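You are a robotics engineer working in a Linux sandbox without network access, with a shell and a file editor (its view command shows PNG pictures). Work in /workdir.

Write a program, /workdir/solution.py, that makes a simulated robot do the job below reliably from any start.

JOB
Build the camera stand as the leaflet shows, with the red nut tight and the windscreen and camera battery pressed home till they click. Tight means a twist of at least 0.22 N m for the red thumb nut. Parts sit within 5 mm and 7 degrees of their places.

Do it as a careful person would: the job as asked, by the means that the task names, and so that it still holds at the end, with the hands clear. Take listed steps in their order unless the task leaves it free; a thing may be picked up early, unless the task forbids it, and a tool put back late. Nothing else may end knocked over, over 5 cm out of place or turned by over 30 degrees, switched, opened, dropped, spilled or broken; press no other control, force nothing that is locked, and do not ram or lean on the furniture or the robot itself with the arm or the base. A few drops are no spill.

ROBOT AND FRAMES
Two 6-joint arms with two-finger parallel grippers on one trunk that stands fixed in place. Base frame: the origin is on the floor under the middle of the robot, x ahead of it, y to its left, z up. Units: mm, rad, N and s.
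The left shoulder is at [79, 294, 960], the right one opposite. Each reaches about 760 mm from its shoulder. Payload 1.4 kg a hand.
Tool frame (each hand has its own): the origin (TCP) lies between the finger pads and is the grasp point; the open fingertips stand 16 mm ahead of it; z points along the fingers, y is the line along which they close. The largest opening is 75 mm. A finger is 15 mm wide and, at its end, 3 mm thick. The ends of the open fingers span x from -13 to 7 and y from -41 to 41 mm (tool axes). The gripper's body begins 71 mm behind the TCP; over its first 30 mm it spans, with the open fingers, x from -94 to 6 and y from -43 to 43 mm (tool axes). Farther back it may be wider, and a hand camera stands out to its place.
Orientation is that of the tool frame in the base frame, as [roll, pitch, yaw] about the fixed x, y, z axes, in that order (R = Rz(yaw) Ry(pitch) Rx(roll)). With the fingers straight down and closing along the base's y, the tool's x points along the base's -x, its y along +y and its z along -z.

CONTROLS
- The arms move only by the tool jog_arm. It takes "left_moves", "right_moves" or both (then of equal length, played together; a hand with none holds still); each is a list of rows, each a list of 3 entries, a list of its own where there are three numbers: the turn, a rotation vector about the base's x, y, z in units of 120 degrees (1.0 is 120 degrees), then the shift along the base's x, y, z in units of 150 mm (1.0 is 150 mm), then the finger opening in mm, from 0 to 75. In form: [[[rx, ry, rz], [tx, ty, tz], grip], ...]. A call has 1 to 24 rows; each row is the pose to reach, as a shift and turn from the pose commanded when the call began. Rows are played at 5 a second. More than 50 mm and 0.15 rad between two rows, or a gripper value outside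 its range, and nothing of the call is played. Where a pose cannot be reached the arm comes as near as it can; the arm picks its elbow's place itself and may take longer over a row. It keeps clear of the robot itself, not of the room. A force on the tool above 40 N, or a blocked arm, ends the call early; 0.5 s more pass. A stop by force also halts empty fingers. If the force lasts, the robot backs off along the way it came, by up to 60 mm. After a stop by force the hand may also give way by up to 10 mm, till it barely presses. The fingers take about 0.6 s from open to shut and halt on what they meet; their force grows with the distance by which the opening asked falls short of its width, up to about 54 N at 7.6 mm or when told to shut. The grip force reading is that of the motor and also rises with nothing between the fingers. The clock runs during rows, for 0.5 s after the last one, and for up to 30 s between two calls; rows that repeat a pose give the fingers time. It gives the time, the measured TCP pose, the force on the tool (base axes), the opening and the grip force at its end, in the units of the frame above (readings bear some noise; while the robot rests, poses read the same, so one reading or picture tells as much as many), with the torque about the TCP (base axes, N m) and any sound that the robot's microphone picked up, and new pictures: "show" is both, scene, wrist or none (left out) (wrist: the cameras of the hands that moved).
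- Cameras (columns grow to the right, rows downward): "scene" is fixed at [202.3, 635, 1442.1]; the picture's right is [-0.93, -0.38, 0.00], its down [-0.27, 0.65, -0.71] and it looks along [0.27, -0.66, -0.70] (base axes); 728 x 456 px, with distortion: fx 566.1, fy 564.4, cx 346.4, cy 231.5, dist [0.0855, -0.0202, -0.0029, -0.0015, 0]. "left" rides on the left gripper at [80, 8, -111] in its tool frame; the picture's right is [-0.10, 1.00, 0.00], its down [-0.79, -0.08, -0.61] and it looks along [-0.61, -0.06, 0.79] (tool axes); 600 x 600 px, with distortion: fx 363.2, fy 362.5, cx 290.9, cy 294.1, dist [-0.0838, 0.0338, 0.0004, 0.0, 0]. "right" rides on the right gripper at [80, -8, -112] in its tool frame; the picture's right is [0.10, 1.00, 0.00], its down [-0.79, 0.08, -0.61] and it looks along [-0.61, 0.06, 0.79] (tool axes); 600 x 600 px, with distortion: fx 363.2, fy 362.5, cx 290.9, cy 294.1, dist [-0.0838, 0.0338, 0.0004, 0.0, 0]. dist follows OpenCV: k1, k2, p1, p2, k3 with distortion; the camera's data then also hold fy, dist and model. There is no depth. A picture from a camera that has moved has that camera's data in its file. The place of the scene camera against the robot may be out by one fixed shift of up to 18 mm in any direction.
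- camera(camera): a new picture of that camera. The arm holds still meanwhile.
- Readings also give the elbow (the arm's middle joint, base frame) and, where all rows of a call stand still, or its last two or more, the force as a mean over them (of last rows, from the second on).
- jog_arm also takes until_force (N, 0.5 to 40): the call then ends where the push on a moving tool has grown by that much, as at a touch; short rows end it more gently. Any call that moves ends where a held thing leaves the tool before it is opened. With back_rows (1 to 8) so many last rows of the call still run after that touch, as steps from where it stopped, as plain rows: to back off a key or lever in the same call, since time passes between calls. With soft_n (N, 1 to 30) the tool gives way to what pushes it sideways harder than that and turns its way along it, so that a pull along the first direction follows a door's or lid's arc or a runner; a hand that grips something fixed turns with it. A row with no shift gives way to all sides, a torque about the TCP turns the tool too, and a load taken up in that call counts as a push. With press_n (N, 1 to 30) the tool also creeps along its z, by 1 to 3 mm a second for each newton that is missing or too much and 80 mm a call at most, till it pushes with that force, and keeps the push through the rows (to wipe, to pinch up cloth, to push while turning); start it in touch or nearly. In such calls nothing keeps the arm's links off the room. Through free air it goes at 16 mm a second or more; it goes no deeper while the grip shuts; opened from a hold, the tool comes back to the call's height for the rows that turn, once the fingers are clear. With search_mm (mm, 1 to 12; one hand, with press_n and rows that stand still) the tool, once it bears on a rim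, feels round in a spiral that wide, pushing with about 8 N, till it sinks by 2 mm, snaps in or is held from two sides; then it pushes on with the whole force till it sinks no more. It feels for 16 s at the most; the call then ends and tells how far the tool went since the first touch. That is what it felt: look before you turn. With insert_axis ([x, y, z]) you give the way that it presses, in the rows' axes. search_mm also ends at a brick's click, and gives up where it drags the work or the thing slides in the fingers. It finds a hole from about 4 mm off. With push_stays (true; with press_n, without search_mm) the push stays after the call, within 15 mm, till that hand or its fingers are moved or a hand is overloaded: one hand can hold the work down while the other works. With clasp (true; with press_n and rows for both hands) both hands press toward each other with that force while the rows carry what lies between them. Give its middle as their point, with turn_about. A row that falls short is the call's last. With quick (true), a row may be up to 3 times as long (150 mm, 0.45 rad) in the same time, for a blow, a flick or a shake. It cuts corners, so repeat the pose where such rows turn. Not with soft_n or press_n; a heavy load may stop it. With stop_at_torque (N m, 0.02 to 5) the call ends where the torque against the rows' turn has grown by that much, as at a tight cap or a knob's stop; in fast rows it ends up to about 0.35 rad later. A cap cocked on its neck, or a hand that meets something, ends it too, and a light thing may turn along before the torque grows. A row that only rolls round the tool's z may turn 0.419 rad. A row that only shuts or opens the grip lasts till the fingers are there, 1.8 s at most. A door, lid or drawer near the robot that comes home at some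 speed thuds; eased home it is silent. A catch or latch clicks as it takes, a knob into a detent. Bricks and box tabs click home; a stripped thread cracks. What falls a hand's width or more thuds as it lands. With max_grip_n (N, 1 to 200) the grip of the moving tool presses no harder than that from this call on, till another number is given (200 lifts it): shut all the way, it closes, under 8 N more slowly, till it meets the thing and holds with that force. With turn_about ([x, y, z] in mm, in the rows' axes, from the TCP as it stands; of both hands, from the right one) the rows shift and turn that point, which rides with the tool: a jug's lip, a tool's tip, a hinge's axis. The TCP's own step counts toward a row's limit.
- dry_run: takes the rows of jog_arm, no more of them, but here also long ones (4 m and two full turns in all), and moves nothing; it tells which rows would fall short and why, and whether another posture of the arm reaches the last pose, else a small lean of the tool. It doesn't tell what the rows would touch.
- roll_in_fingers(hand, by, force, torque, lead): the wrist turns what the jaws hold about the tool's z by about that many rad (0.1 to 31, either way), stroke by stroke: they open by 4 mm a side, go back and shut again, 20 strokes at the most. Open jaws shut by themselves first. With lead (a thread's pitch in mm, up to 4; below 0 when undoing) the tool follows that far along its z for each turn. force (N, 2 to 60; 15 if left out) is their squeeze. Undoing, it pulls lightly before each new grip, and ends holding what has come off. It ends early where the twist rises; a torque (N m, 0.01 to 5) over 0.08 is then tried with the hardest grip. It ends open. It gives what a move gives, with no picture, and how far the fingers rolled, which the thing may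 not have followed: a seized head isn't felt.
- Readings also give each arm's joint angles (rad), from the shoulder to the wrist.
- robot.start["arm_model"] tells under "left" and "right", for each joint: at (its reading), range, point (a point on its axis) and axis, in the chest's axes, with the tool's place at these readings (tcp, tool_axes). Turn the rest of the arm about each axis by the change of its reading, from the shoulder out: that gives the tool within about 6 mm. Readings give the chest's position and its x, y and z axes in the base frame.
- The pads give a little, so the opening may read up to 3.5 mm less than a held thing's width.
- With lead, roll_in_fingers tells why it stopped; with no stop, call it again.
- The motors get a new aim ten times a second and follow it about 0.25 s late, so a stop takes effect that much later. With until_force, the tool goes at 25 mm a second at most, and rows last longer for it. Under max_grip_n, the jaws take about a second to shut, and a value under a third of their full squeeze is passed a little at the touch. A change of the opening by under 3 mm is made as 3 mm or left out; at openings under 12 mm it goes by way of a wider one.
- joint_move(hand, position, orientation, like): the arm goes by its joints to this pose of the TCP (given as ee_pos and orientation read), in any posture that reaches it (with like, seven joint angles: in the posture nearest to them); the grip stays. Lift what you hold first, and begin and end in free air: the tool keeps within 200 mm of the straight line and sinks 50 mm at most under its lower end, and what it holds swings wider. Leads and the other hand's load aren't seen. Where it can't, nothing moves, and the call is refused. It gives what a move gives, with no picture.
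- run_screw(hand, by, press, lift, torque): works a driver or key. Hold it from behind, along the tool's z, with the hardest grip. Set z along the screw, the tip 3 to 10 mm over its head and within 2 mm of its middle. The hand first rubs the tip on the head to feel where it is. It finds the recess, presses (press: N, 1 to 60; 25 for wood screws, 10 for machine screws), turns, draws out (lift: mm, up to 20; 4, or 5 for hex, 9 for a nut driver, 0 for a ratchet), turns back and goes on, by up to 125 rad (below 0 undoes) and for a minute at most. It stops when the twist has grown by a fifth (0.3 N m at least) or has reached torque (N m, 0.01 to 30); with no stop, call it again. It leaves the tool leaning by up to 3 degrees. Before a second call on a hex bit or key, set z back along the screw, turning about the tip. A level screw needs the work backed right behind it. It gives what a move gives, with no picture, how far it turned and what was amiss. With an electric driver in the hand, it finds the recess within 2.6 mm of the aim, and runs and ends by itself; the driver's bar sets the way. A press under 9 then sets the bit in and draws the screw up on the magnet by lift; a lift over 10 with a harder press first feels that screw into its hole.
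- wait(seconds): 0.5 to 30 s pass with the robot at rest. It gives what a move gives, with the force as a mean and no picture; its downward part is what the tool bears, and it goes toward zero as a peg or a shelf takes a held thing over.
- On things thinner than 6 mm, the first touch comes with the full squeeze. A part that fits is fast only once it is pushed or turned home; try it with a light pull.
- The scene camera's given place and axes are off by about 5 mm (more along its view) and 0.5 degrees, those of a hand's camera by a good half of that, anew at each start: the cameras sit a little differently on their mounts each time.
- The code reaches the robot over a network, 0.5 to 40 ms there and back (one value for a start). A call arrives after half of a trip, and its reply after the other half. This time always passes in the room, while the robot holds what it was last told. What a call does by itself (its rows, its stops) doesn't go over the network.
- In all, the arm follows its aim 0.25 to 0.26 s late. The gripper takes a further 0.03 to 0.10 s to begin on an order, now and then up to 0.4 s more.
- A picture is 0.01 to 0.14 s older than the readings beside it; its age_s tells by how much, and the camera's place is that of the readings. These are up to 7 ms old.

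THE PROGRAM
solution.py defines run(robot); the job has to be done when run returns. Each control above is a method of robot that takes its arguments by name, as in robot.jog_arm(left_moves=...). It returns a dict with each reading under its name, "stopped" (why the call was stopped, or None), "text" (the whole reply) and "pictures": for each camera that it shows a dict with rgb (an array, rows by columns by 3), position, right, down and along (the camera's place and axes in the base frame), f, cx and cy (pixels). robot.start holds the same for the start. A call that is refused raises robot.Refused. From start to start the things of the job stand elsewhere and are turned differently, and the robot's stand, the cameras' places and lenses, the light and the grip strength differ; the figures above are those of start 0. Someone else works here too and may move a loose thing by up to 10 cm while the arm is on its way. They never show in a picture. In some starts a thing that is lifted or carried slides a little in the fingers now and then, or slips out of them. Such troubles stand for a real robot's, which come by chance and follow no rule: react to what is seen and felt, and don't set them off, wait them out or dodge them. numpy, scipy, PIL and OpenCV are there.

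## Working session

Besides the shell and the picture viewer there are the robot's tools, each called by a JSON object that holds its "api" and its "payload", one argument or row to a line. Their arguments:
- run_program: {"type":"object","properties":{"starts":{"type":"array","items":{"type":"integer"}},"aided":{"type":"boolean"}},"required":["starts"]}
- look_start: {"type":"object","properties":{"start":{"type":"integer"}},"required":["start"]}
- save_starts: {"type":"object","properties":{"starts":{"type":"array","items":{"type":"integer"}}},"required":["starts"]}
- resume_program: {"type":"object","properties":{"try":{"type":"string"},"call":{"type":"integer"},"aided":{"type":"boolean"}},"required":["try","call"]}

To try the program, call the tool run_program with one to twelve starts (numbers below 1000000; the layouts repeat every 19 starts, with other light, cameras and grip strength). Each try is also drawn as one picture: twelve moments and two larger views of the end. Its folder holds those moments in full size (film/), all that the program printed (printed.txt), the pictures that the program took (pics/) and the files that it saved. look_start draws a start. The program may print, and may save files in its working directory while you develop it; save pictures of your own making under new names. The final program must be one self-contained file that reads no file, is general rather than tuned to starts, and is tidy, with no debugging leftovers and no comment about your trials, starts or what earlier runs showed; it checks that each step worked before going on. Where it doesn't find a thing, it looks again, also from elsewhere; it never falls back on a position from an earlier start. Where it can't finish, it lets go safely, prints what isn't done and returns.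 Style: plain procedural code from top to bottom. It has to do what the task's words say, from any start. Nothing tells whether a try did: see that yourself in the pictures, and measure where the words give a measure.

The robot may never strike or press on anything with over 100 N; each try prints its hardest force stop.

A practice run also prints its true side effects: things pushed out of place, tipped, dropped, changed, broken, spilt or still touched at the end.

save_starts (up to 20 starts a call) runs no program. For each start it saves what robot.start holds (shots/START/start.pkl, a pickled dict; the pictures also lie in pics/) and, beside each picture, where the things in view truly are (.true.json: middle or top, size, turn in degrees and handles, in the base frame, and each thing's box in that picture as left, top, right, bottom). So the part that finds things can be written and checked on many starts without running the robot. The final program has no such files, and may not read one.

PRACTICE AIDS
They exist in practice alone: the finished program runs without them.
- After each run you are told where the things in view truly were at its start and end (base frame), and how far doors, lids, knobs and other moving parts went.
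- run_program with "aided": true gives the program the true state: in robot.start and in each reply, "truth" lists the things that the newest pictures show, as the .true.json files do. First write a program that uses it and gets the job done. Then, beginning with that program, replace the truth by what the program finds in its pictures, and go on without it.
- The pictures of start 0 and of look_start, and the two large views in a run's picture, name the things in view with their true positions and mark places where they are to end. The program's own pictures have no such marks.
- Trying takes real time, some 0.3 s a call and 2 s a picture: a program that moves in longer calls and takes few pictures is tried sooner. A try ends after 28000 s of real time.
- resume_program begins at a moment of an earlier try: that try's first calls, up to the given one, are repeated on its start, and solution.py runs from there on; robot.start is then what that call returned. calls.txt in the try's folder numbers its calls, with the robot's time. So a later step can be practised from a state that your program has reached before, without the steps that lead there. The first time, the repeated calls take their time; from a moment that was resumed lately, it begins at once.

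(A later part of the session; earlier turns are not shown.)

```bash
cd /workdir && cat src/j_handling.py
```

```text
# ---------------------------------------------------------------- picking up, passing on and setting down

# Spreads: by about how many mm and degrees a part may differ from where it is thought to be.
IN_HAND, SLID, SWUNG = (4, 0.5, 4, 1.5, 8, 1.5), (8, 1, 8, 3, 18, 3), (6, 1, 6, 3, 12, 3)
OFFERED = (3, 3, 3, 2, 2, 2)
SEATED, SETTLING, STANDING = (0.4, 0.4, 1.5, 0.7, 0.7, 1.5), (1.5, 1.5, 6, 2.5, 3.5, 2.5), (0.4, 0.4, 1, 1, 1, 3)
COARSE, FINE = (10, 8, 6, 4, 3, 2, 1.5, 1, 1), (5, 4, 3, 2, 1.5, 1, 1, 0.8, 0.8)


def squashed(S, axis, ratio):
    """A soft shape pressed flatter along an axis."""
    A, S = np.eye(3) + (ratio - 1) * np.outer(axis, axis), copy(S)
    planes = np.c_[S.planes[:, :3] @ inv(A), S.planes[:, 3]]
    S.planes = planes / np.linalg.norm(planes[:, :3], axis=1, keepdims=True)
    S.P, S.tangent, S.N1, S.N2 = S.P @ A, unit(S.tangent @ A), unit(S.N1 @ inv(A)), unit(S.N2 @ inv(A))
    return S


def shape_now(job, b):
    hand = job.hands.get(b.hand)
    return squashed(b.shape, b.pose[1, :3], (hand.width + 0.5) / hand.held_width) if hand and b.shape.give else b.shape


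def swung(pose):
    """The poses in the tool frame that a held part can come to by swinging between the fingertips."""
    return [frame(8 * Z) @ spin(Y, angle) @ frame(-8 * Z) @ pose for angle in range(15, 360, 15)]


def best_start(views, b, others, hints):
    """Puts a body where its edges fit best, of its own pose, the hints and poses within about twice its spread."""
    steps = np.random.default_rng(0).normal(size=(15, 6)) * np.r_[b.spread[:3], np.radians(b.spread[3:])] * 1.8
    best = None
    for k, pose in enumerate([b.pose, *hints, *[nudge(b.pivot, step) @ inv(b.pivot) @ b.pose for step in steps]]):
        trial = body(b.shape, pose, b.hand, b.spread, b.pivot)
        settle([copy(V) for V in views], [trial], COARSE, others)
        trial.score = trial.met - 0.5 * trial.seen - 8 * (k > len(hints))
        best = trial if best is None or trial.score > best.score else best
        if best.share > 0.72 and k >= len(hints):
            break
    b.pose = best.pose


def observe(job, hands, spreads):
    """Looks with these hands' cameras and fits the named things, each within its spread, and the hands together."""
    views = [look(job, hand) for hand in hands]
    own = [V.hand for V in views]
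    bodies = {}
    for name, spread in spreads.items():
        b = job.things[name]
        pose = place_of(job, b)
        bodies[name] = (body(shape_now(job, b), b.pose, b.hand, spread, np.eye(4)) if b.hand in own else
                        body(shape_now(job, b), pose, None, spread, pose if spread in (SEATED, SETTLING) else None))
    others = [body(KIT, np.eye(4)), *things_as_seen(job, views, spreads)]
    for name, b in bodies.items():
        hints = ([nearest_turn(b.shape, seat_of(job, name), b.pose)] if b.spread == SETTLING else
                 swung(b.pose) if b.spread == SWUNG else [])
        best_start(views, b, others + [o for o in bodies.values() if o is not b], hints)
    settle(views, list(bodies.values()), FINE, others)
    for name, b in bodies.items():
        b.hidden = b.seen <= 25
        b.good = b.share > 0.55 and not b.hidden
    if all(b.good or b.hidden for b in bodies.values()):
        for hand, V in zip(hands, views):
            learn(hand, V)
    for name, b in bodies.items():
        old = job.things[name]
        if b.good:
            pose = nearest_turn(b.shape, b.pose, old.pose if b.hand == old.hand else place_of(job, old))
            pose = grounded(b.shape, pose) if b.spread == RESTING else pose
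            old.pose = pose if b.hand == old.hand else inv(tool_pose(job.hands[old.hand])) @ pose
    return views, bodies


def take(job, hand, name, grasp, width, slant=np.eye(4), excess=3):
    """Shuts the fingers on a part that lies about or that the other hand holds."""
    b = job.things[name]
    giver, planned = job.hands.get(b.hand), place_of(job, b) @ grasp @ slant
    travel(job, hand, backed(planned, APPROACH), opened(width))
    spread = OFFERED if giver else RESTING if lift_for(job, name) == FREE_LIFT else STANDING
    if not observe(job, [hand], {name: spread})[1][name].good:
        if giver:
            observe(job, [hand, giver], {name: SWUNG})
        raise Trouble(f"the {name} is not where it was")
    pose = place_of(job, b) @ grasp @ slant
    if leeway(postures_for(hand, pose))[0] < 0.03:
        pose = frame(pose[:3, 3], planned[:3, :3])
    glide(job, hand, backed(pose, 20), hold=2)
    glide(job, hand, pose, 5, hold=2)
    miss = size(apart(tool_pose(hand), pose))[0]
    if miss > 6:
        raise Trouble(f"the {hand.name} hand met something on its way to the {name}")
    if miss > 1.5 or slant[:3, 3].any():
        glide(job, hand, raised(pose, -2.5 * slant[:3, 3].any()), 5)
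    tire_of(b.shape, grasp)
    set_grip(job, hand, 0, max_grip_n=b.shape.squeeze if width > 6 else 200)
    if not max(width - 4 - b.shape.give, 1) < hand.width < width + excess:
        raise Trouble(f"the {hand.name} hand did not get hold of the {name}")
    b.pose, b.hand = inv(grasp @ frame(slant[:3, 3])), hand.name
    hand.load, hand.held_width = name, width
    if giver:
        back_off(job, giver)


def back_off(job, hand):
    """Opens the fingers a little and draws them back."""
    hand.load = None
    set_grip(job, hand, opened(hand.held_width, 9), max_grip_n=200)
    withdraw(job, hand, backed(tool_pose(hand), APPROACH), 8)


def let_go(job, hand):
    b = job.things[hand.load]
    b.pose, b.hand = place_of(job, b), None
    back_off(job, hand)


def check_hold(job, hand):
    """Finds how the part lies in the fingers."""
    if not any(observe(job, [hand], {hand.load: spread})[1][hand.load].good for spread in (IN_HAND, SLID)):
        observe(job, [hand], {hand.load: SWUNG})
        raise Trouble(f"the {hand.load} does not show in the {hand.name} hand")


def weigh_rivals(job, name, views):
    """Lets these views speak for or against each of the ways in which a part might lie."""
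    b, S, others = job.things[name], PARTS[name], things_as_seen(job, [], (name,))
    masks = [unexplained(V, S.colour, others) for V in views]
    fits = [rate(S, pose, views, masks, others) for _, pose in b.rivals]
    gains = [40 * hollow_match(views[0], S, fit.pose, others) if S.hollow else fit.score for fit in fits]
    b.rivals = [(score + gain, pose) for (score, pose), gain in zip(b.rivals, gains)]
    b.rivals.sort(key=lambda rival: -rival[0])
    b.pose = b.rivals[0][1]
    return any(plausible(fit) for fit in fits)


def make_sure(job, name):
    """Looks at a part from close by till it is clear which way round it lies."""
    b, S, taken = job.things[name], PARTS[name], []
    while len(b.rivals) > 1 and b.rivals[0][0] - b.rivals[1][0] < 45 and len(taken) < 4:
        faces = np.array([pose[:3, :3] @ S.telltale for _, pose in b.rivals[:2]]).T
        V = look_at(job, carry(b.pose, S.skin[::40]), (170, 210, 260), lambda back: 4 * (
            1 - (back @ faces).max(1)) + sum(2 * (back @ old > 0.9) for old in taken), (name,))
        taken.append(unit(lens_pose(V)[:3, 3] - carry(b.pose, S.middle)))
        if not weigh_rivals(job, name, [V]):
            raise Trouble(f"the {name} is not where it was")
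    b.rivals = []


def put_aside(job, hand):
    """Lays the held part down on a free spot: on one of its sides if the hand can do that, else as it hangs."""
    name, b = hand.load, job.things[hand.load]
    S, hanging = b.shape, frame(R=place_of(job, b)[:3, :3])
    hanging = frame(-carry(hanging, S.middle) * [1, 1, 0] - carry(hanging, S.corners)[:, 2].min() * Z) @ hanging
    poses = [pose @ T for pose in resting_poses(job, name, S.rests[:max(S.firm, 1)], 6) for T in S.turns]
    poses += resting_poses(job, name, [hanging], 6)
    tools = np.reshape([raised(pose, height) @ inv(b.pose) for height in (3, 10, 25) for pose in poses], (-1, 4, 4))
    widths, solids = np.full(len(tools), hand.held_width), obstacles(job, hand, (), False)
    for k in np.flatnonzero(tool_costs(hand, tools, widths, 60, None, 10) < np.inf):
        if tool_costs(hand, tools[[k]], widths[[k]], 60, solids, 10)[0] < np.inf:
            park(job, job.hands[OTHER[hand.name]])
            travel(job, hand, raised(tools[k], 60))
            glide(job, hand, raised(tools[k], -2), 4, may_stop=True, until_force=15)
            return let_go(job, hand)
    raise Trouble(f"there is no place to lay the {name} down")


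def fetch(job, name):
    """Takes a part out of a tight spot and lays it down where there is more room."""
    hand, grasp, width = choose_pinch(job, name)
    park(job, job.hands[OTHER[hand.name]])
    take(job, hand, name, grasp, width, excess=12)
    glide(job, hand, raised(tool_pose(hand), FREE_LIFT), 6)
    put_aside(job, hand)
    hunt(job, name)


def pick_up(job, name):
    """Lifts a part with the grasp that leads best to its seat, or else fetches it out to where that can be done."""
    make_sure(job, name)
    pick, lift = choose_pick(job, name), lift_for(job, name)
    if pick is None:
        return fetch(job, name)
    hand, grasp, width, slant = pick
    park(job, job.hands[OTHER[hand.name]])
    take(job, hand, name, grasp, width, slant)
    glide(job, hand, raised(tool_pose(hand), lift), 6)
    check_hold(job, hand)


def present_grasp(job, name):
    b = job.things[name]
    return grasp_list([inv(b.pose)], [job.hands[b.hand].held_width], [0], MADE)


def set_down(job, hand, pose):
    b = job.things[hand.load]
    travel(job, hand, raised(pose, 25) @ inv(b.pose))
    check_hold(job, hand)
    glide(job, hand, raised(pose, 8) @ inv(b.pose), hold=2)
    glide(job, hand, raised(pose, -1) @ inv(b.pose), 3)
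    let_go(job, hand)
    b.pose = pose


def hand_over(job, giver, grasp, width, meeting):
    name, taker = giver.load, job.hands[OTHER[giver.name]]
    park(job, taker)
    travel(job, giver, meeting @ inv(job.things[name].pose))
    check_hold(job, giver)
    take(job, taker, name, grasp, width)
    park(job, giver)
    check_hold(job, taker)


def meeting_is_free(job, name, grasp, meeting):
    """Whether both arms have room at a meeting."""
    b = job.things[name]
    giver, taker = job.hands[b.hand], job.hands[OTHER[b.hand]]
    given, taken = (np.concatenate([postures_for(hand, backed(T, length)) for length in (0, APPROACH)])
                    for hand, T in ((giver, meeting @ inv(b.pose)), (taker, meeting @ grasp)))
    return (clearance(giver, given, obstacles(job, giver, (name,), False), WIDEST, load_skin(job, giver)).min() > 20
            and clearance(taker, taken, obstacles(job, taker, (name,), False), WIDEST).min() > 20
            and clearance(taker, taken, arm_solids(giver, given[0])[1:], WIDEST).min() > 25
            and clearance(giver, given, arm_solids(taker, taken[0])[1:], WIDEST).min() > 25)


def regrasp(job, name):
    """Sets the held part down or passes it to the other hand, whichever brings it nearer to its seat."""
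    S, hand = PARTS[name], job.hands[job.things[name].hand]
    grasps, held, lying_about = grasps_of(S), present_grasp(job, name), resting_poses(job, name, S.rests[:S.firm])
    values = {side: costs for side, (costs, _) in seating_costs(job, name, grasps).items()}
    solids = {side: obstacles(job, job.hands[side], (name,), False) for side in HANDS}
    for _ in range(3):
        downs = []
        for pose in lying_about:
            (cost,), (turned,) = access(hand, S, held, pose, FREE_LIFT, solids[hand.name], 10)
            if cost < np.inf:
                onward = min((access(job.hands[side], S, grasps, pose, FREE_LIFT, solids[side])[0]
                              + grasps.costs + values[side]).min() for side in HANDS)
                downs.append((cost + REGRASP + onward, pose @ turned))
        cost, pose = min(downs, key=lambda down: down[0], default=(np.inf, None))
        ways = handovers(job, S, hand, held, [0], grasps, values[OTHER[hand.name]])
        for passing, _, grasp, width, meeting in ways[:300]:
            if passing + 0.5 < cost and meeting_is_free(job, name, grasp, meeting):
                return hand_over(job, hand, grasp, width, meeting)
        if cost < np.inf:
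            return set_down(job, hand, pose)
        values = with_regrasp(job, name, grasps, values, {side: grasps.costs for side in HANDS})
    put_aside(job, hand)
    hunt(job, name)
```

```bash
cd /workdir && cat src/k_fitting.py src/z_run.py
```

```text
# ---------------------------------------------------------------- putting the parts in

def watch(job, hand, name):
    """Sets the free hand's camera to see the seat from aside, if it can; gives the hands that see it."""
    S, watcher, tool = PARTS[name], job.hands[OTHER[hand.name]], tool_pose(hand)
    entry = raised(seat_of(job, name), S.depth)
    sight = unit((tool @ hand.mount)[:3, 3] - entry[:3, 3])
    keep_off = [(grown(part_of_arm, 22), pose)
                for T in (tool, raised(tool, -S.depth - 20), backed(raised(tool, -S.depth - 20), APPROACH))
                for part_of_arm, pose in arm_solids(hand, postures_for(hand, T)[0], WIDEST)]
    try:
        travel(job, watcher, viewpoint(
            job, watcher, carry(entry, np.vstack([ring(8, 6, 3), ring(8, 6, 15)])), (190, 230, 280, 340),
            lambda back: 2.5 * np.abs(back @ sight) + 2 * np.abs(back[:, 2] - 0.42), (name,), keep_off), WIDEST)
    except Trouble:
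        park(job, watcher)
        return [hand]
    return [hand, watcher]


def with_base(name, spread):
    return ({PARTS[name].base: SEATED} if PARTS[name].base in PARTS else {}) | {name: spread}


def misfit(job, hands, name, height):
    """Sees how the held part stands to its seat; gives the tool pose that has it so far above, and the step to that."""
    b, S, hand = job.things[name], PARTS[name], hands[0]
    seen = observe(job, hands, with_base(name, IN_HAND))[1]
    if not seen[name].good and not seen[name].hidden:
        raise Trouble(f"the {name} does not show in the {hand.name} hand")
    if S.base in seen and seen[S.base].seen > 100 and seen[S.base].share < 0.6:
        job.done -= set(list(PARTS)[list(PARTS).index(S.base):])
        raise Trouble(f"the {S.base} no longer shows in its place")
    pose = place_of(job, b)
    goal = raised(nearest_turn(S, seat_of(job, name), pose), height)
    return goal @ inv(b.pose), apart(pose, goal)


def line_up(job, hands, name):
    """Brings the held part just over its seat's mouth; gives the tool pose in which it would be home."""
    hand, b, height = hands[0], job.things[name], PARTS[name].depth + 5
    for tolerance in (0.7, 0.9, 1.2, 1.4, 1.7, 2, np.inf):
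        pose, step = misfit(job, hands, name, height)
        if max(np.linalg.norm(step[:2]), abs(step[2]) / 4, size(step)[1] / 2) < tolerance:
            return raised(pose, -height)
        home_in(job, hand, pose, b.pose[:3, 3])


def shake(job, hand, tip, radius):
    """Circles and twists a little about the commanded pose, so that a part pressed on a rim slips in."""
    lever, aim = frame(tip), hand.aim
    play(job, hand, [shove(aim @ lever, np.sin(t) * np.r_[radius * np.cos(7 * t), radius * np.sin(7 * t), 0, 0, 0,
                                                        0.05 * np.sin(5 * t)]) @ inv(lever)
                     for t in np.linspace(0, np.pi, 24)])


def clicked(job):
    return "snap" in job.heard or "click" in job.heard


def ease_off(job, hand):
    play(job, hand, steps_to(hand.aim, apart(hand.aim, hand.read), 4, 0.03))


def sink(job, hand, home):
    """Lowers the held part into its seat, shaking it on the rim and leaning on it inside; gives the height left."""
    S, tip = PARTS[hand.load], job.things[hand.load].pose[:3, 3]

    def height():
        return carry(tool_pose(hand), tip)[2] - carry(home, tip)[2]

    start, slack, top = tool_pose(hand), apart(hand.read, hand.aim), height()
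    held_by_edges, snaps_in = hand.held_width > 10 * np.ptp(S.corners, axis=0).min(), S.clicks and not S.give
    now, force, shakes, job.heard = top, 0, [] if held_by_edges else [2, 3.5], ""
    for _ in range(30):
        outside = now > S.rim - 1.5
        goal = max(now - (4 if force else 11), S.rim - (1 if force else 4) if outside else S.slack - 2)
        aim = leaning(hand, shove(reading_at(hand, raised(start, goal - top)), slack), tip, force)
        play(job, hand, steps_to(hand.aim, apart(hand.aim, aim), 2, 0.02) + [aim] * 2)
        before, now = now, height()
        if clicked(job) or now < S.slack + 1.5 + force / 3 and not snaps_in:
            break
        if before - now > 2:
            continue
        if now < S.rim - 2 or not force:
            force += 2
        elif shakes:
            shake(job, hand, tip, shakes.pop(0))
            now = height()
        else:
            break
        if force > S.push or hand.force[2] > 30:
            break
    if S.clicks and clicked(job):
        job.fast.add(hand.load)
    if force:
        ease_off(job, hand)
    return now


def is_seated(job, name):
    S = PARTS[name]
    return not differ(S, job.things[name].pose, seat_of(job, name), *((5, 9) if name in job.fast else S.play))


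def height_in_seat(job, name):
    """How far a part that stands in its seat is from home; inf if it is held, stands askew or lies elsewhere."""
    b, seat = job.things[name], seat_of(job, name)
    step = apart(seat, nearest_turn(b.shape, b.pose, seat))
    inside = np.linalg.norm(step[:2]) < 5 and -8 < step[2] < b.shape.rim - 2 and size(step)[1] < 9
    return step[2] if inside and b.hand is None else np.inf


def inspect(job, hands, name):
    """Sees where a part that was let go has come to rest and which way it faces, if need be from elsewhere."""
    b, S = job.things[name], PARTS[name]
    views, bodies = observe(job, hands, with_base(name, SETTLING))
    if not bodies[name].good:
        hunt(job, name)
    elif S.facings > 1:
        b.rivals = [(20 * (k == 0), b.pose @ T) for k, T in enumerate(about_z(S.facings))]
        weigh_rivals(job, name, views)
    if S.facings > 1:
        make_sure(job, name)


def put_in(job, name):
    """Brings the held part into its seat and lets it go."""
    b, S = job.things[name], PARTS[name]
    hand = job.hands[b.hand]
    park(job, job.hands[OTHER[hand.name]])
    travel(job, hand, raised(seat_of(job, name), S.depth + 20) @ inv(b.pose))
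    hands = watch(job, hand, name)
    for _ in range(3):
        home = line_up(job, hands, name)
        if sink(job, hand, home) < S.rim - 4 or name in job.fast:
            break
        glide(job, hand, raised(home, S.depth + 14), 4)
    else:
        raise Trouble(f"the {name} does not enter its seat")
    if name not in job.fast:
        step = misfit(job, hands, name, 0)[1]
        if -step[2] > S.rim - 2 or abs(step[1]) > 3.5 or size(step)[1] > 13:
            raise Trouble(f"the {name} slid in the fingers instead of entering its seat")
    let_go(job, hand)
    inspect(job, hands, name)


def press_home(job, name):
    """Presses on a part's top with the shut fingertips, harder and harder, till it clicks."""
    b, S, tip = job.things[name], PARTS[name], np.array([5.6, 0, FINGERTIP])
    top = frame(carry(b.pose, S.corners[:, 2].max() * Z))
    tools = np.array([top @ spin(Z, heading) @ spin(Y, 180 - tilt) @ frame(-tip)
                      for heading in range(-90, 91, 10) for tilt in range(10, 61, 5)])
    costs = {side: tool_costs(hand, tools, np.zeros(len(tools)), 25, obstacles(job, hand, (name,), False), 0)
             + np.linalg.norm(twists(hand, postures_for(hand, tools), tip)[:, 3:], axis=1) / 40
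             for side, hand in job.hands.items()}
    hand = job.hands[min(HANDS, key=lambda side: costs[side].min())]
    if costs[hand.name].min() == np.inf:
        raise Trouble(f"the {name} cannot be pressed home")
    pose = tools[costs[hand.name].argmin()]
    park(job, job.hands[OTHER[hand.name]])
    travel(job, hand, raised(pose, 20), 0)
    observe(job, [hand], with_base(name, SETTLING))
    pose = frame(carry(b.pose, S.corners[:, 2].max() * Z)) @ inv(top) @ pose
    home_in(job, hand, raised(pose, 3), tip)
    spot, base, job.heard = carry(reading_at(hand, pose), tip), hand.aim, ""
    for force in range(2, 36 if S.clicks else 10, 3):
        miss = spot - carry(hand.read, tip)
        base = frame(miss * [0.5, 0.5, 0]) @ raised(base, carry(hand.read, tip)[2] - 2 - carry(base, tip)[2])
        aim = leaning(hand, base, tip, force)
        stopped = play(job, hand, steps_to(hand.aim, apart(hand.aim, aim), 2, 0.03) + [aim] * 3, may_stop=True)
        if clicked(job) or stopped or hand.force[2] > 33:
            break
    if clicked(job) or hand.force[2] > 28:
        job.fast.add(name)
    ease_off(job, hand)
    glide(job, hand, raised(tool_pose(hand), 25), 6)
    inspect(job, [hand], name)


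TIGHT, NUT_PITCH = 0.38, 1.0
NUT_GRIP, NUT_TIP, NUT_OPENING = 16.0, np.array([0, 0, FINGERTIP - 6]), 43.0


def round_nut(centre, tilt, headings):
    return np.array([frame(centre) @ spin(Z, heading) @ spin(Y, 180 - tilt) @ frame(-NUT_TIP) for heading in headings])


def widest_stroke(job):
    """The hand, its tilt and the headings, clockwise, that let it turn the nut farthest in one stroke."""
    centre, headings, best = carry(seat_of(job, "nut"), NUT_GRIP * Z), np.arange(120, -121, -6), (0,)
    for hand, tilt in product(job.hands.values(), (35, 40, 45, 50, 55)):
        tools = round_nut(centre, tilt, headings)
        free = tool_costs(hand, tools, np.full(len(tools), 33.0), 7, obstacles(job, hand, ("nut",), False), 10) < np.inf
        for stretch in np.split(np.arange(len(free)), np.flatnonzero(~free)):
            stretch = stretch[free[stretch]]
            stretch = stretch[max(0, len(stretch) - 19) // 2:][:19]
            if len(stretch) - abs(tilt - 44) / 10 > best[0]:
                best = len(stretch) - abs(tilt - 44) / 10, hand, tilt, headings[stretch]
    if best[0] < 5:
        raise Trouble("no hand has room to turn the nut")
    return best[1:]


def twist_on(hand):
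    return (hand.torque - np.cross(hand.read[:3, :3] @ NUT_TIP / 1000, hand.force))[2]


def screw_down(job):
    """Turns the nut stroke by stroke, at last in small steps, till it takes well over the twist that is asked."""
    b, spread = job.things["nut"], (0.5, 0.5, 2, 1, 1, 8)
    hand, tilt, headings = widest_stroke(job)
    park(job, job.hands[OTHER[hand.name]])
    travel(job, hand, backed(round_nut(carry(b.pose, NUT_GRIP * Z), tilt, headings)[0], 30), NUT_OPENING)
    observe(job, [hand], {"nut": spread, "post": SEATED})
    glide(job, hand, round_nut(carry(b.pose, NUT_GRIP * Z), tilt, headings)[0], 5)
    idle, near, twist = [0.15], False, 0
    for stroke in range(int(3600 / np.ptp(headings))):
        poses = [reading_at(hand, T) for T in round_nut(carry(b.pose, NUT_GRIP * Z), tilt, headings)]
        hand.grip = 0
        if near:
            set_grip(job, hand, 0, max_grip_n=200)
            for pose in poses[1:]:
                play(job, hand, [pose] * 3)
                twist = twist_on(hand) - np.median(idle)
                if twist > TIGHT:
                    break
        else:
            near = play(job, hand, [hand.aim, *poses[1:], poses[-1]], may_stop=True, max_grip_n=25, stop_at_torque=0.15)
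            idle.append(twist_on(hand))
            near = near or idle[-1] > np.median(idle) + 0.12
        held = 28 < hand.width < 36
        if near:
            play(job, hand, [hand.read])
        if twist > TIGHT or not held:
            break
        hand.grip, k = NUT_OPENING, np.argmin([size(apart(hand.read, T))[1] for T in poses])
        play(job, hand, [hand.aim, *poses[k::-1], poses[0]], max_grip_n=200)
        b.pose = raised(b.pose, NUT_PITCH * (headings[k] - headings[0]) / 360)
        if stroke % 5 == 4:
            observe(job, [hand], {"nut": spread, "post": SEATED, "arm": SETTLING})
    hand.held_width = 34
    back_off(job, hand)
    observe(job, [hand], {"nut": spread, "post": SEATED, "arm": SETTLING})
    if not (held and twist > TIGHT):
        raise Trouble("the nut does not come tight")
    job.fast.add("nut")


def bring_home(job, name):
    """Picks a part up, changes the grasp till it suits the seat, and puts the part in."""
    for _ in range(10):
        b = job.things[name]
        if b.hand is None:
            pick_up(job, name)
            continue
        (cost,), (turned,) = seating_costs(job, name, present_grasp(job, name))[b.hand]
        if cost < np.inf:
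            b.pose = b.pose @ inv(turned)
            return put_in(job, name)
        regrasp(job, name)
    raise Trouble(f"the {name} does not come to lie well in a hand")


# ---------------------------------------------------------------- the job

ATTEMPTS = 7


def survey(job):
    """Finds the cameras' places on the hands, the kit and all the parts."""
    for hand in job.hands.values():
        hand.kit = frame((450, 50, 745))
        fit_mount(hand, view(job.robot.start["pictures"][hand.name], hand.name))
    job.things["unknown"] = body(solid([*LOW_THINGS.pieces, box(30, 190, 50, 300, 0, 192)]), np.eye(4))
    views = []
    park(job, job.hands["right"])
    for name, spots in (("left", ((-110, 150), (50, 280))), ("right", ((-120, -130), (0, -320), (130, -100)))):
        views.append(find_kit(job, name))
        hand = job.hands[name]
        if name == "left":
            job.hands["right"].kit = hand.kit
        for spot in spots:
            travel(job, hand, viewpoint(job, hand, square(30, 30, 75, spot), (270, 320, 370), from_above))
            views.append(look(job, hand))
        park(job, hand)
    del job.things["unknown"]
    for name in ("post", "microphone", "diffuser", "nut", "arm", "windscreen", "battery", "lamp", "camera"):
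        found = search(job, name, views, holder_poses(PARTS[name]))
        if found:
            adopt(job, name, found)
        else:
            attempt(job, hunt, name, views)


def attempt(job, step, *arguments):
    """Does a step and tells whether it went through."""
    try:
        step(job, *arguments)
        return True
    except (Trouble, job.robot.Refused, ValueError, LookupError, cv2.error) as trouble:
        print(f"{step.__name__}: {trouble}")
        return False


def get_clear(job, hand):
    """Takes a hand out of what it was doing: a loaded one rises, an empty one opens and draws back."""
    ease_off(job, hand)
    if hand.load in job.fast:
        let_go(job, hand)
    elif hand.load:
        withdraw(job, hand, raised(tool_pose(hand), PARTS[hand.load].depth + 15), 5)
    elif clearance(hand, posture(hand)[None], obstacles(job, hand), hand.width)[0] < 12 or hand.grip == 0:
        hand.held_width = hand.width
        back_off(job, hand)


def recover(job, name, tries):
    """Frees the hands after trouble and finds out anew where the part is."""
    for hand in sorted(job.hands.values(), key=lambda hand: hand.load is not None):
        hand.shunned.append(tool_pose(hand))
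        attempt(job, get_clear, hand)
    for hand in job.hands.values():
        if hand.load and (not attempt(job, check_hold, hand) or hand.load != name
                          or tries % 2 == 0 and PARTS[name].firm):
            put_aside(job, hand)
    if not any(hand.load for hand in job.hands.values()):
        hunt(job, name)


def mount(job, name, tries):
    """Does what is left to do for one part and checks the outcome."""
    S = PARTS[name]
    if tries:
        recover(job, name, tries)
    elif name not in job.things:
        hunt(job, name)
    if height_in_seat(job, name) == np.inf or tries % 3 == 2 and name != "nut" and not is_seated(job, name):
        job.fast.discard(name)
        bring_home(job, name)
    height = height_in_seat(job, name)
    if height < np.inf and name == "nut":
        screw_down(job)
    elif height < np.inf and (name not in job.fast if S.clicks else height > S.play[0] - 1):
        press_home(job, name)
    if not is_seated(job, name) or S.clicks and name not in job.fast:
        raise Trouble(f"the {name} does not sit in its place")
    job.done.add(name)
    for hand in job.hands.values():
        hand.shunned = []


def build(job):
    """Works on the first part of the leaflet that is not in its place, till there is none."""
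    tries = dict.fromkeys(PARTS, 0)
    while len(job.done) < len(PARTS):
        name = next(name for name in PARTS if name not in job.done)
        if tries[name] == ATTEMPTS:
            raise Trouble(f"giving up on the {name}")
        attempt(job, mount, name, tries[name])
        tries[name] += 1


def run(robot):
    """Builds the stand, frees the hands and tells how far it got."""
    job = SimpleNamespace(robot=robot, hands={name: new_hand(name, robot.start) for name in HANDS},
                          things={}, lost={}, fast=set(), done=set(), heard="")
    if attempt(job, survey):
        attempt(job, build)
    for hand in job.hands.values():
        if len(job.done) < len(PARTS):
            attempt(job, get_clear, hand)
        if hand.load:
            attempt(job, put_aside, hand)
    for hand in job.hands.values():
        attempt(job, park, hand)
    left = [name for name in PARTS if name not in job.done]
    print("Not done: " + ", ".join(left) if left else "The camera stand is built.")
```

```bash
cd /workdir && cat src/g_looking.py; cat st.py vw.py lg; ls runs | tail -30
```

```text
# ---------------------------------------------------------------- looking

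GAZE = unit(np.array([0, -0.33, 1.0]))
BOARD_POINTS = np.array([p for p in level_grid(BOARD, 15, 0).reshape(-1, 3) if not within(PLATE, p, 15)])


def body_pose(V, b):
    return V.tool @ b.pose if b.hand else b.pose


def robot_bodies(job, V):
    """The grippers and links as bodies that may hide things."""
    found = []
    for hand in job.hands.values():
        own = V.hand == hand.name
        (fingers, pose), (links, back) = arm_solids(hand, bare=own)
        found += [body(fingers, np.eye(4), hand.name)] if own else [body(fingers, pose), body(links, back)]
    return found


def things_as_seen(job, views, skip=()):
    own = {V.hand for V in views}
    return [b if b.hand in own else body(b.shape, place_of(job, b)) for name, b in job.things.items()
            if name in PARTS and name not in skip]


def snap(job, hand):
    return view(job.robot.camera(camera=hand.name)["pictures"][hand.name], hand.name)


def fit_kit(V, others, sigmas, start=np.zeros(6)):
    trial, kit = copy(V), body(KIT, np.eye(4))
    settle([trial], [kit], sigmas, others, start)
    trial.share, trial.seen, trial.met = kit.share, kit.seen, kit.met
    return trial


def look(job, hand, V=None):
    """Takes a picture and finds from the kit's edges where it was taken from."""
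    V = V or snap(job, hand)
    expect(hand, V)
    V.robot, others = robot_bodies(job, V), things_as_seen(job, [V])
    best = fit_kit(V, others, (6, 5, 4, 3, 2, 1.5, 1, 1))
    if best.share < 0.72 and best.seen > 80:
        unsure, wide, chance = copy(hand), copy(V), np.random.default_rng(0)
        unsure.doubt = hand.doubt + np.diag(np.r_[np.zeros(18), np.full(6, 0.012 ** 2)])
        expect(unsure, wide)
        for _ in range(14):
            start = chance.multivariate_normal(np.zeros(6), wide.doubt)
            trial = fit_kit(wide, others, (14, 10, 7, 5, 3, 2, 1.5, 1, 1), start)
            if trial.share > best.share + 0.1 and trial.seen > 0.7 * best.seen:
                best, hand.doubt = trial, unsure.doubt if trial.share > 0.55 else hand.doubt
            if best.share > 0.72:
                break
    V.share = best.share
    if best.share > 0.55:
        learn(hand, best)
        V = best
    board = BOARD_POINTS[in_sight(V, BOARD_POINTS, [(b.shape, body_pose(V, b), 3) for b in V.robot + others])]
    if len(board) > 40 or hand.white is None:
        hand.white = np.median(sample(V.rgb, pixels(V, board)) if len(board) else V.rgb.reshape(-1, 3), 0)
    V.white = hand.white
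    return V


def viewpoint(job, hand, points, distances, cost=None, skip=(), keep_off=()):
    """A tool pose from which the hand's camera sees the points.

    The cost rates the directions toward the camera; the arm keeps off the given solids as well as it can.
    """
    target = points.mean(0)
    headings, rolls = np.radians(np.arange(0, 360, 15)), np.radians(np.arange(0, 360, 30))
    heading, rise, span, roll = (a.ravel() for a in np.meshgrid(
        headings, np.radians([12, 25, 40, 55, 70]), distances, rolls))
    back = np.c_[np.cos(rise) * np.cos(heading), np.cos(rise) * np.sin(heading), np.sin(rise)]
    level = unit(np.cross(Z, back))
    right = np.cos(roll)[:, None] * level + np.sin(roll)[:, None] * np.cross(back, level)
    lenses = np.tile(np.eye(4), (len(back), 1, 1))
    lenses[:, :3, :3] = np.stack([right, np.cross(right, back), -back], 2) @ np.array([X, np.cross(GAZE, X), GAZE])
    lenses[:, :3, 3] = target + span[:, None] * back
    poses = lenses @ inv(hand.mount)
    q = postures_for(hand, poses)
    costs = (0.15 * np.linalg.norm(q - posture(hand), axis=1) + 3 * np.maximum(0, 0.35 - leeway(q))
             + 0.004 * np.abs(span - distances[0]) + (0 if cost is None else cost(back)))
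    for T in hand.shunned:
        costs += 2.5 * alike(poses, T, 80, 25)
    order = np.argsort(costs)
    order = order[leeway(q[order]) > 0.1]
    solids, screens = obstacles(job, hand), obstacles(job, hand, (*skip, "unknown"))
    best = np.inf, None
    for batch in batches(order, 60):
        if not len(batch) or costs[batch[0]] > best[0]:
            break
        spare = clearance(hand, q[batch], keep_off, WIDEST)
        fits = (spare > -2) & (clearance(hand, q[batch], solids, WIDEST, load_skin(job, hand)) > 20)
        for k, crowding in zip(batch[fits], np.maximum(0, 20 - spare[fits])):
            eye = lenses[k, :3, 3]
            covered = np.any([hidden(S, carry(inv(T), points), carry(inv(T), eye), 0) for S, T in screens], 0)
            best = min(best, (costs[k] + 3 * covered.mean() + 0.05 * crowding, poses[k]), key=lambda choice: choice[0])
    if best[1] is None:
        raise Trouble(f"the {hand.name} camera finds no place to look from")
    return best[1]


def from_above(back):
    return 3 * (1 - back[:, 2])


def aslant(back):
    return 3 * np.abs(back[:, 2] - 0.65)


def look_at(job, points, distances, cost, skip=()):
    """Looks at points with the hand on their side of the table."""
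    hand = job.hands["left" if carry(kit_pose(job.hands["left"]), points.mean(0))[1] > 0 else "right"]
    park(job, job.hands[OTHER[hand.name]])
    travel(job, hand, viewpoint(job, hand, points, distances, cost, skip), WIDEST)
    return look(job, hand)


def greenness(V):
    r, g, b = V.rgb.transpose(2, 0, 1)
    return np.clip((g - np.maximum(r, b)) / (g + 15), 0, 0.25)


def fit_plate(job, hand, V):
    """Finds the kit from the plate's green patch in this view, and learns the arm's errors from it."""
    V.tool, V.mount = tool_pose(hand), hand.mount
    green = greenness(V)
    outlines = cv2.findContours((green > 0.11).astype(np.uint8), cv2.RETR_EXTERNAL, cv2.CHAIN_APPROX_NONE)[0]
    patch = shape([*KIT.pieces[:1], painted(box(*PLATE, 0, PLATE_TOP), None, 1000)])
    for outline in sorted(outlines, key=cv2.contourArea, reverse=True)[:2]:
        middle, sides, angle = cv2.minAreaRect(on_level(V, outline[:, 0], PLATE_TOP)[:, :2].astype(np.float32))
        if not (85 < min(sides) < 140 and 150 < max(sides) < 220):
            continue
        heading = (angle + (90 if sides[0] > sides[1] else 0) + 90) % 180 - 90
        trial = copy(hand)
        trial.kit = kit_pose(hand) @ frame((*middle, 0)) @ spin(Z, heading) @ frame((-np.mean(GREEN[:2]), 0, 0))
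        rough = copy(V)
        rough.tone = cv2.merge([200 * green] * 3)
        expect(trial, rough)
        settle([rough], [body(patch, np.eye(4))], (20, 15, 10, 6, 4, 3, 2, 1.5),
               [body(gripper(hand.width, True), np.eye(4), hand.name)])
        learn(trial, rough)
        job.hands[hand.name] = trial
        fitted = look(job, trial, V)
        if fitted.share > 0.6:
            return fitted
        job.hands[hand.name] = hand
    return None


def find_kit(job, name):
    """Lets one hand look over the table till it has the plate well in view."""
    for x, y in ((0, 0), (0, 0), (0, 130), (0, -130), (-90, 0), (90, 0), (0, 250), (0, -250)):
        hand = job.hands[name]
        patch = carry(frame((x - 20, y, PLATE_TOP)), square(50, 80, 0))
        travel(job, hand, viewpoint(job, hand, patch, (400, 450), from_above), WIDEST)
        V = snap(job, hand)
        fit_mount(hand, V)
        V = fit_plate(job, hand, V)
        if V:
            return V
    raise Trouble("the stand plate is not to be found")
from lib import *
import lib,pickle,glob,sys,time
np.set_printoptions(precision=2,suppress=True,linewidth=200)
def state(run,tag):
    st=pickle.load(open(glob.glob(f'runs/{run}*/state_{tag}.pkl')[0],'rb'))
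    job=SimpleNamespace(robot=None,hands=st['hands'],things={n:SimpleNamespace(shape=PARTS[n],**d) for n,d in st['things'].items()});vars(job).update(st['more'])
    return job
def tilt_of(T): return "p%s tilt%.0f az%.0f" % (T[:3, 3].round(0), np.degrees(np.arccos(-T[2, 2])), np.degrees(np.arctan2(T[1, 2], T[0, 2])))
def why(job,hand,T,width,lift,by,skip):
    solids=obstacles(job,hand,skip,False)
    qs=[postures_for(hand,t[None]) for t in (T,backed(T,APPROACH),raised(T,lift))]
    return tilt_of(T),'q',qs[0][0],'margin',[round(leeway(q)[0],2) for q in qs],'free',[round(clearance(hand,q,solids,opened(width,by))[0],1) for q in qs]
from lib import *
import pickle,glob,sys
np.set_printoptions(precision=2,suppress=True,linewidth=200)
def load(run,n):
    d=pickle.load(open(glob.glob(f'runs/{run}*/v{n:03d}.pkl')[0],'rb'));raw=cv2.imdecode(d['pic']['rgb'],1)
    V=view(dict(d['pic'],rgb=raw),d['hand']);V.raw=raw;V.tool,V.mount,V.doubt,V.white,V.things,V.tag=d['tool'],d['mount'],d['doubt'],d['white'],d['things'],d['tag']
    V.robot=[body(solid([prism(a,b) for a,b in ps]),T,h) for h,T,ps in d['robot']]
    return V
def crop(V,centre,half,px=340,items=(),gamma=.7):
    centre=np.array(centre,float);c=pixels(V,centre);hw=half*363/np.linalg.norm(lens_pose(V)[:3,3]-centre);sc=px/(2*hw)
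    up=pixels(V,centre+Z)-c;A=cv2.getRotationMatrix2D((float(c[0]),float(c[1])),np.degrees(np.arctan2(up[0],-up[1])),sc);A[:,2]+=px/2-c
    im=cv2.warpAffine((255*(V.raw[:,:,::-1]/255.)**gamma).astype(np.uint8),A,(px,px),flags=cv2.INTER_CUBIC)
    for S,T in items:
        i=edges_in_sight(V,S,T,[(o.shape,body_pose(V,o),1) for o in V.robot])[::2]
        for u in pixels(V,carry(T,S.P[i]))@A[:,:2].T+A[:,2]: cv2.circle(im,(int(u[0]*8),int(u[1]*8)),4,(255,0,255),-1,cv2.LINE_AA,3)
    return im
def sheet(ims,c=3):
    c=min(c,len(ims));ims=list(ims)
    while len(ims)%c: ims.append(0*ims[0])
    cv2.imwrite('tmp/m.png',np.vstack([np.hstack(ims[i:i+c]) for i in range(0,len(ims),c)]))
if __name__=='__main__':
    sheet([cv2.resize(load(sys.argv[1],int(n)).raw[::-1,::-1,::-1],(400,400),interpolation=cv2.INTER_AREA) for n in sys.argv[2:]])
#!/bin/bash
# lg RUN [pattern] : short log
for d in /workdir/runs/$1*/; do echo "== $(basename $d)"; grep -E "${2:-TROUBLE|DONE|END|hunt|hand_over|set_down|put_aside|shake|press_home|Error|heard}" $d/log.txt | cut -c1-${W:-170}; done
044_start96
044_start97
045_start112
045_start113
045_start98
045_start99
046_start114
046_start115
046_start116
046_start117
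046_start118
046_start119
046_start120
046_start121
046_start122
046_start123
046_start124
046_start125
047_start126
047_start127
047_start128
047_start129
047_start130
047_start131
047_start132
047_start133
047_start134
047_start135
047_start136
047_start137
```

```bash
cd /workdir && cat k9.py; echo ----; cat dev.py; echo ----; cat ed.py; grep -n "FREE_LIFT\|def lift_for" -A0 src/*.py; grep -n "def lift_for" -A12 src/i_grasps.py; du -sh runs; df -h . | tail -1
```

```text
"""python k9.py RUN... : replay the first looks of each logged hunt (no hints but the holders)"""
import os; os.environ['OMP_NUM_THREADS']=os.environ['OPENBLAS_NUM_THREADS']='1'
from vw import *
import re,time,importlib.util
cv2.setNumThreads(1)
sp=importlib.util.spec_from_file_location('old','tmp/lib_044.py');old=importlib.util.module_from_spec(sp);sp.loader.exec_module(old)
for run in sys.argv[1:]:
  for f in sorted(glob.glob(f'runs/{run}*/log.txt')):
    tag=f.split('/')[1];L=open(f).read().split('\n');seen=set()
    for i,l in enumerate(L):
        m=re.search(r'\] *hunt (\w+)',l)
        if not m or 'TROUBLE' in l: continue
        name,ns,last=m[1],[],None
        for k in L[i+1:]:
            a=re.search(r'look_at v(\d+)',k);b=re.search(r'adopt \w+ \[(.*?)\]',k)
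            if a: ns.append(int(a[1]))
            elif b: last=np.array(b[1].split(),float)
            elif '>' not in k: break
        if not ns or (name,last is None) in seen: continue
        seen.add((name,last is None));out=''
        for lib_,extra in ((old,()),(sys.modules['lib'],(-1,))):
            views=[];res='none'
            for n in ns[:5]:
                V=load(tag,n);views.append(V);job=SimpleNamespace(hands={},things={m:body(lib_.PARTS[m],t[2]) for m,t in views[0].things.items() if m!=name})
                F=lib_.search(job,name,views,holder_poses(PARTS[name]),*extra)
                if F:
                    p=carry(F[0].pose,PARTS[name].middle);res='%d:%s'%(len(views),'ok' if last is not None and np.linalg.norm(p-last)<8 else p.round());break
            out+=' | '+res
        print(tag,name,len(ns),last,out,flush=True)
----


# ======== practice only ========
import pickle, time, traceback, os, base64, sys
np.set_printoptions(precision=1, suppress=True, linewidth=220)
LOGF = open("log.txt", "w", buffering=1)
DEV = SimpleNamespace(calls=0, time=0, job=None, n=0, depth=0, views=[], last=None)
def say(*a): print(f"[{DEV.calls} {DEV.time:.0f}s]" + " " * DEV.depth, *a, file=LOGF)
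def short(s): return "(%.1f %.1f %.1f|%.1f %.1f %.1f)" % (*s[:3], *np.degrees(s[3:6]))
class Spy:
    def __init__(s, robot): s.r = robot; s.start = robot.start; s.Refused = robot.Refused
    def __getattr__(s, k):
        f = getattr(s.r, k)
        def g(**kw):
            r = f(**kw); DEV.calls += 1; DEV.time = r.get("time", DEV.time); DEV.last = r
            if k != "camera":
                extra = [l for l in r["text"].split("\n") if not l.startswith(("left_", "right_", "chest", "time", "left joints", "right joints"))]
                opts = {a: b for a, b in kw.items() if not a.endswith("_moves")}
                h = "left" if "left_moves" in kw or kw.get("hand") == "left" else "right"
                if extra or r["stopped"]:
                    say("   >", k, h, opts, "F", r.get(h + "_wrist_force"), "T", r.get(h + "_wrist_torque"), "w", r.get(h + "_width"), r.get(h + "_gripper_force"), "|", extra)
            return r
        return g
def traced(name, tell):
    f = globals()[name]
    def g(*a, **k):
        say(name, tell(*a, **k)); DEV.depth += 0
        try: return f(*a, **k)
        finally: DEV.depth -= 1
    globals()[name] = g
def tilt_of(T): return "p%s tilt%.0f az%.0f" % (T[:3, 3], np.degrees(np.arccos(-T[2, 2])), np.degrees(np.arctan2(T[1, 2], T[0, 2])))
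traced("take", lambda job, hand, name, grasp, width, slant=np.eye(4), excess=3: f"{name} {hand.name} w{width}{' PINCH' * (excess > 3)} slant{np.degrees(rotvec(slant)).round()}{slant[2, 3]:.0f} {tilt_of(place_of(job, job.things[name]) @ grasp)} grasp {grasp[:3, 3]} {grasp[:3, 2]}")
traced("put_in", lambda job, name: f"{name} {tilt_of(seat_of(job, name) @ inv(job.things[name].pose))}")
traced("set_down", lambda job, hand, pose: f"{pose[:3, 3]}")
traced("hand_over", lambda job, giver, grasp, width, meeting: f"{tilt_of(meeting @ inv(job.things[giver.load].pose))}")
traced("let_go", lambda job, hand: f"F {hand.force} slack {short(apart(hand.read, hand.aim))}")
_play = play
PLAYS = open("plays.pkl", "wb")
def play(job, hand, poses, *a, **k):
    try: return _play(job, hand, poses, *a, **k)
    finally:
        pickle.dump(dict(call=DEV.calls, hand=hand.name, aim=hand.aim, last=poses[-1], read=hand.read, force=hand.force, torque=hand.torque, load=hand.load, width=hand.width,
                         joints=DEV.last.get(hand.name + "_joint angles"), still=len(poses) > 1 and np.allclose(poses[-1], poses[-2])), PLAYS); PLAYS.flush()
_view = view
def view(picture, hand):
    V = _view(picture, hand); V.raw = picture["rgb"]; V.pic = {k: v for k, v in picture.items() if k != "rgb"}
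    return V
def draw(V, items, centre, half, px=260):
    c = pixels(V, np.array(centre, float)); hw = half * 363 / np.linalg.norm(lens_pose(V)[:3, 3] - centre); sc = px / (2 * hw)
    up = pixels(V, np.array(centre, float) + Z) - c; a = np.degrees(np.arctan2(up[0], -up[1]))
    A = cv2.getRotationMatrix2D((float(c[0]), float(c[1])), a, sc); A[:, 2] += px / 2 - c
    im = cv2.warpAffine((255 * (V.raw[:, :, ::-1] / 255.) ** 0.7).astype(np.uint8), A, (px, px), flags=cv2.INTER_CUBIC)
    for S, T in items:
        i = edges_in_sight(V, S, T, [(o.shape, body_pose(V, o), 1) for o in V.robot])[::2]
        for u in pixels(V, carry(T, S.P[i])) @ A[:, :2].T + A[:, 2]: cv2.circle(im, (int(u[0] * 8), int(u[1] * 8)), 4, (255, 0, 255), -1, cv2.LINE_AA, 3)
    return im
def keep_view(V, job, tag):
    DEV.n += 1
    things = {n: (b.hand, b.pose, place_of(job, b)) for n, b in job.things.items() if n in PARTS}
    pickle.dump(dict(pic=dict(V.pic, rgb=cv2.imencode(".png", V.raw)[1]), hand=V.hand, tool=V.tool, mount=V.mount, doubt=V.doubt, things=things, white=V.white, tag=tag,
                     robot=[(o.hand, o.pose, [(p["low"], p["high"]) for p in o.shape.pieces]) for o in V.robot]), open("v%03d.pkl" % DEV.n, "wb"))
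_observe = observe
def observe(job, hands, spreads):
    before = [tool_pose(h) for h in hands]
    views, bodies = _observe(job, hands, spreads)
    ims = []
    for V in views:
        keep_view(V, job, list(spreads))
        poses = [(b.shape, next(W.tool for W in views if W.hand == b.hand) @ b.pose if b.hand else b.pose) for b in bodies.values()][::-1]
        S, T = poses[0]
        ims.append(draw(V, poses, carry(T, S.middle) if len(views) == 1 else (T[:3, 3] * 2 + carry(T, S.middle)) / 3, min(S.radius + 15, 60)))
    cv2.imwrite("o%03d.jpg" % DEV.n, np.hstack(ims))
    say(f"o{DEV.n:03d}", " ".join(f"{V.hand[0]} kit{V.share:.2f} {short(apart(T, V.tool))}" for V, T in zip(views, before)), " ".join(f"{n} {b.share:.2f}/{b.seen} {short(b.went)}" for n, b in bodies.items()))
    return views, bodies
_misfit = misfit
def misfit(job, hands, name, height):
    pose, step = _misfit(job, hands, name, height); say("misfit", height, short(step), "F", hands[0].force); return pose, step
_home_in = home_in
def home_in(job, hand, pose, tip, **k):
    c = DEV.calls; _home_in(job, hand, pose, tip, **k); say("home_in", DEV.calls - c, short(apart(tool_pose(hand) @ frame(tip), pose @ frame(tip))))
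_sink = sink
def sink(job, hand, home):
    c = DEV.calls; r = _sink(job, hand, home); say("sink", DEV.calls - c, "reached %.1f" % r, short(apart(home, tool_pose(hand))), "F", hand.force); return r
_leaning = leaning
def leaning(hand, pose, tip, force):
    if force: say("  lean", force, "tip", carry(tool_pose(hand), tip), "F", hand.force)
    return _leaning(hand, pose, tip, force)
_twist_on = twist_on
def twist_on(hand):
    t = _twist_on(hand); say("  twist %.2f w %.1f" % (t, hand.width)); return t
traced("press_home", lambda job, name: name)
traced("hunt", lambda job, name, views=(): name)
traced("put_aside", lambda job, hand: hand.load)
_adopt = adopt
def adopt(job, name, found):
    _adopt(job, name, found); b = found[0]; say("  adopt", name, carry(b.pose, b.shape.middle), "up", b.pose[2, :3], "%.2f %.2f %d" % (b.share, b.match, b.seen), [round(float(b.score)) for b in found[:3]])
_look_at = look_at
def look_at(job, points, *a):
    V = _look_at(job, points, *a); keep_view(V, job, "look_at"); say("  look_at v%03d" % DEV.n, V.hand, points.mean(0), "kit %.2f" % V.share); return V
def attempt(job, step, *arguments):
    try:
        step(job, *arguments); return True
    except (Trouble, job.robot.Refused, ValueError, LookupError, cv2.error) as trouble:
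        say("TROUBLE", *[f"{f.name}:{f.lineno}" for f in traceback.extract_tb(sys.exc_info()[2]) if f.name != "g"][1:], repr(trouble)); print(f"[{DEV.calls}] {trouble}"[:110]); return False
_hollow_match = hollow_match; DEV.hollow = []
def hollow_match(V, S, pose, others):
    h = _hollow_match(V, S, pose, others); DEV.hollow.append(round(float(h), 1)); return h
_make_sure = make_sure
def make_sure(job, name):
    b = job.things[name]; r = [round(float(s)) for s, _ in b.rivals]; T = b.pose; c = DEV.calls; _make_sure(job, name); say("make_sure", name, r, DEV.hollow, "calls", DEV.calls - c, "changed", differ(b.shape, T, b.pose, 6, 25))
traced("shake", lambda job, hand, tip, radius: f"{radius} slack {short(apart(hand.read, hand.aim))} F {hand.force}")
def snapshot(job, tag):
    state = dict(hands=job.hands, things={n: {k: v for k, v in vars(b).items() if k != "shape"} for n, b in job.things.items() if n in PARTS}, calls=DEV.calls, n=DEV.n,
                 more={k: v for k, v in vars(job).items() if k not in ("robot", "hands", "things", "views")})
    pickle.dump(state, open(f"state_{tag}.pkl", "wb")); say("STATE", tag, DEV.calls)
_mount = mount
def mount(job, name, tries):
    snapshot(job, name + (str(tries) if tries else "")); _mount(job, name, tries + RESUMED.pop(name, 0))
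    say("DONE", name, "offset %.1f mm %.1f deg" % offset(PARTS[name], job.things[name].pose, seat_of(job, name)))
    if name == STOP_AFTER: raise SystemExit
RESUMED = {}
_search = search
def search(job, name, views, *a):
    if not DEV.views: DEV.views = list(views)
    return _search(job, name, views, *a)
_survey = survey
def survey(job):
    DEV.job = job
    if STATE is None:
        DEV.views = []; _survey(job); views = DEV.views
        for V in views: keep_view(V, job, "survey")
        say("survey", " ".join("%.2f" % V.share for V in views), "missing", [n for n in PARTS if n not in job.things])
        return views
    st = pickle.loads(base64.b64decode(STATE))
    job.hands = st["hands"]; job.things = {n: SimpleNamespace(shape=PARTS[n], **d) for n, d in st["things"].items()}; vars(job).update(st["more"]); DEV.calls = st["calls"]; DEV.n = st["n"]
    if FROM[-1].isdigit(): RESUMED[FROM[:-1]] = int(FROM[-1])
_run = run
def run(robot):
    t = time.time()
    try: _run(Spy(robot)); snapshot(DEV.job, 'end')
    except SystemExit: snapshot(DEV.job, 'end')
    except Exception:
        say(*[f"{f.name}:{f.lineno}" for f in traceback.extract_tb(sys.exc_info()[2])], repr(sys.exc_info()[1])); print(repr(sys.exc_info()[1]))
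        if DEV.job: snapshot(DEV.job, "end")
    say("END real %.0f s" % (time.time() - t))
STATE, FROM, STOP_AFTER = None, None, None
----
def sub(f,*pairs):
    f='/workdir/'+f;s=open(f).read()
    for a,b in zip(pairs[::2],pairs[1::2]):
        assert s.count(a)==1,(f,a,s.count(a));s=s.replace(a,b)
    open(f,'w').write(s)
def cut(f,a,b,new):
    f='/workdir/'+f;s=open(f).read();i=s.index(a);j=s.index(b,i) if b else len(s);open(f,'w').write(s[:i]+new+s[j:])
src/i_grasps.py:5:FINGERTIP, APPROACH, REGRASP, FREE_LIFT = 15.7, 45.0, 3.0, 30.0
--
src/i_grasps.py:92:def lift_for(job, name):
--
src/i_grasps.py:99:    return FREE_LIFT
--
src/i_grasps.py:202:        costs = {side: access(hand, S, grasps, pose, FREE_LIFT)[0] for side, hand in job.hands.items()}
--
src/i_grasps.py:231:    for change, extra in slants(tools) if lift == FREE_LIFT else ():
--
src/i_grasps.py:283:    costs = np.array([tool_costs(hand, tools, widths, FREE_LIFT, None) for hand in job.hands.values()]) + angles / 20
--
src/i_grasps.py:291:                and tool_costs(job.hands[side], tools[[k]], widths[[k]], FREE_LIFT, solids[side])[0] < np.inf):
--
src/j_handling.py:81:    spread = OFFERED if giver else RESTING if lift_for(job, name) == FREE_LIFT else STANDING
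--
src/j_handling.py:174:    glide(job, hand, raised(tool_pose(hand), FREE_LIFT), 6)
--
src/j_handling.py:238:            (cost,), (turned,) = access(hand, S, held, pose, FREE_LIFT, solids[hand.name], 10)
--
src/j_handling.py:240:                onward = min((access(job.hands[side], S, grasps, pose, FREE_LIFT, solids[side])[0]
92:def lift_for(job, name):
93-    """How far a part has to rise to be clear of its holder or its seat."""
94-    S, pose = PARTS[name], job.things[name].pose
95-    if S.holder and np.linalg.norm(carry(pose, S.middle)[:2] - S.holder[:2]) < 10 and abs(pose[2, 2]) > 0.9:
96-        return S.holder[3] + 18
97-    if is_due(job, name) and offset(S, pose, seat_of(job, name))[0] < S.depth + 5:
98-        return S.depth + 18
99-    return FREE_LIFT
100-
101-
102-def free_spots(job, name, count):
103-    """Level spots on the plate or the board that are far from all else, the best first."""
104-    left, reach = job.hands["left"], min(PARTS[name].radius, 50) + 6
15G	runs
/dev/vda        252G   16G   66G  20% /
```

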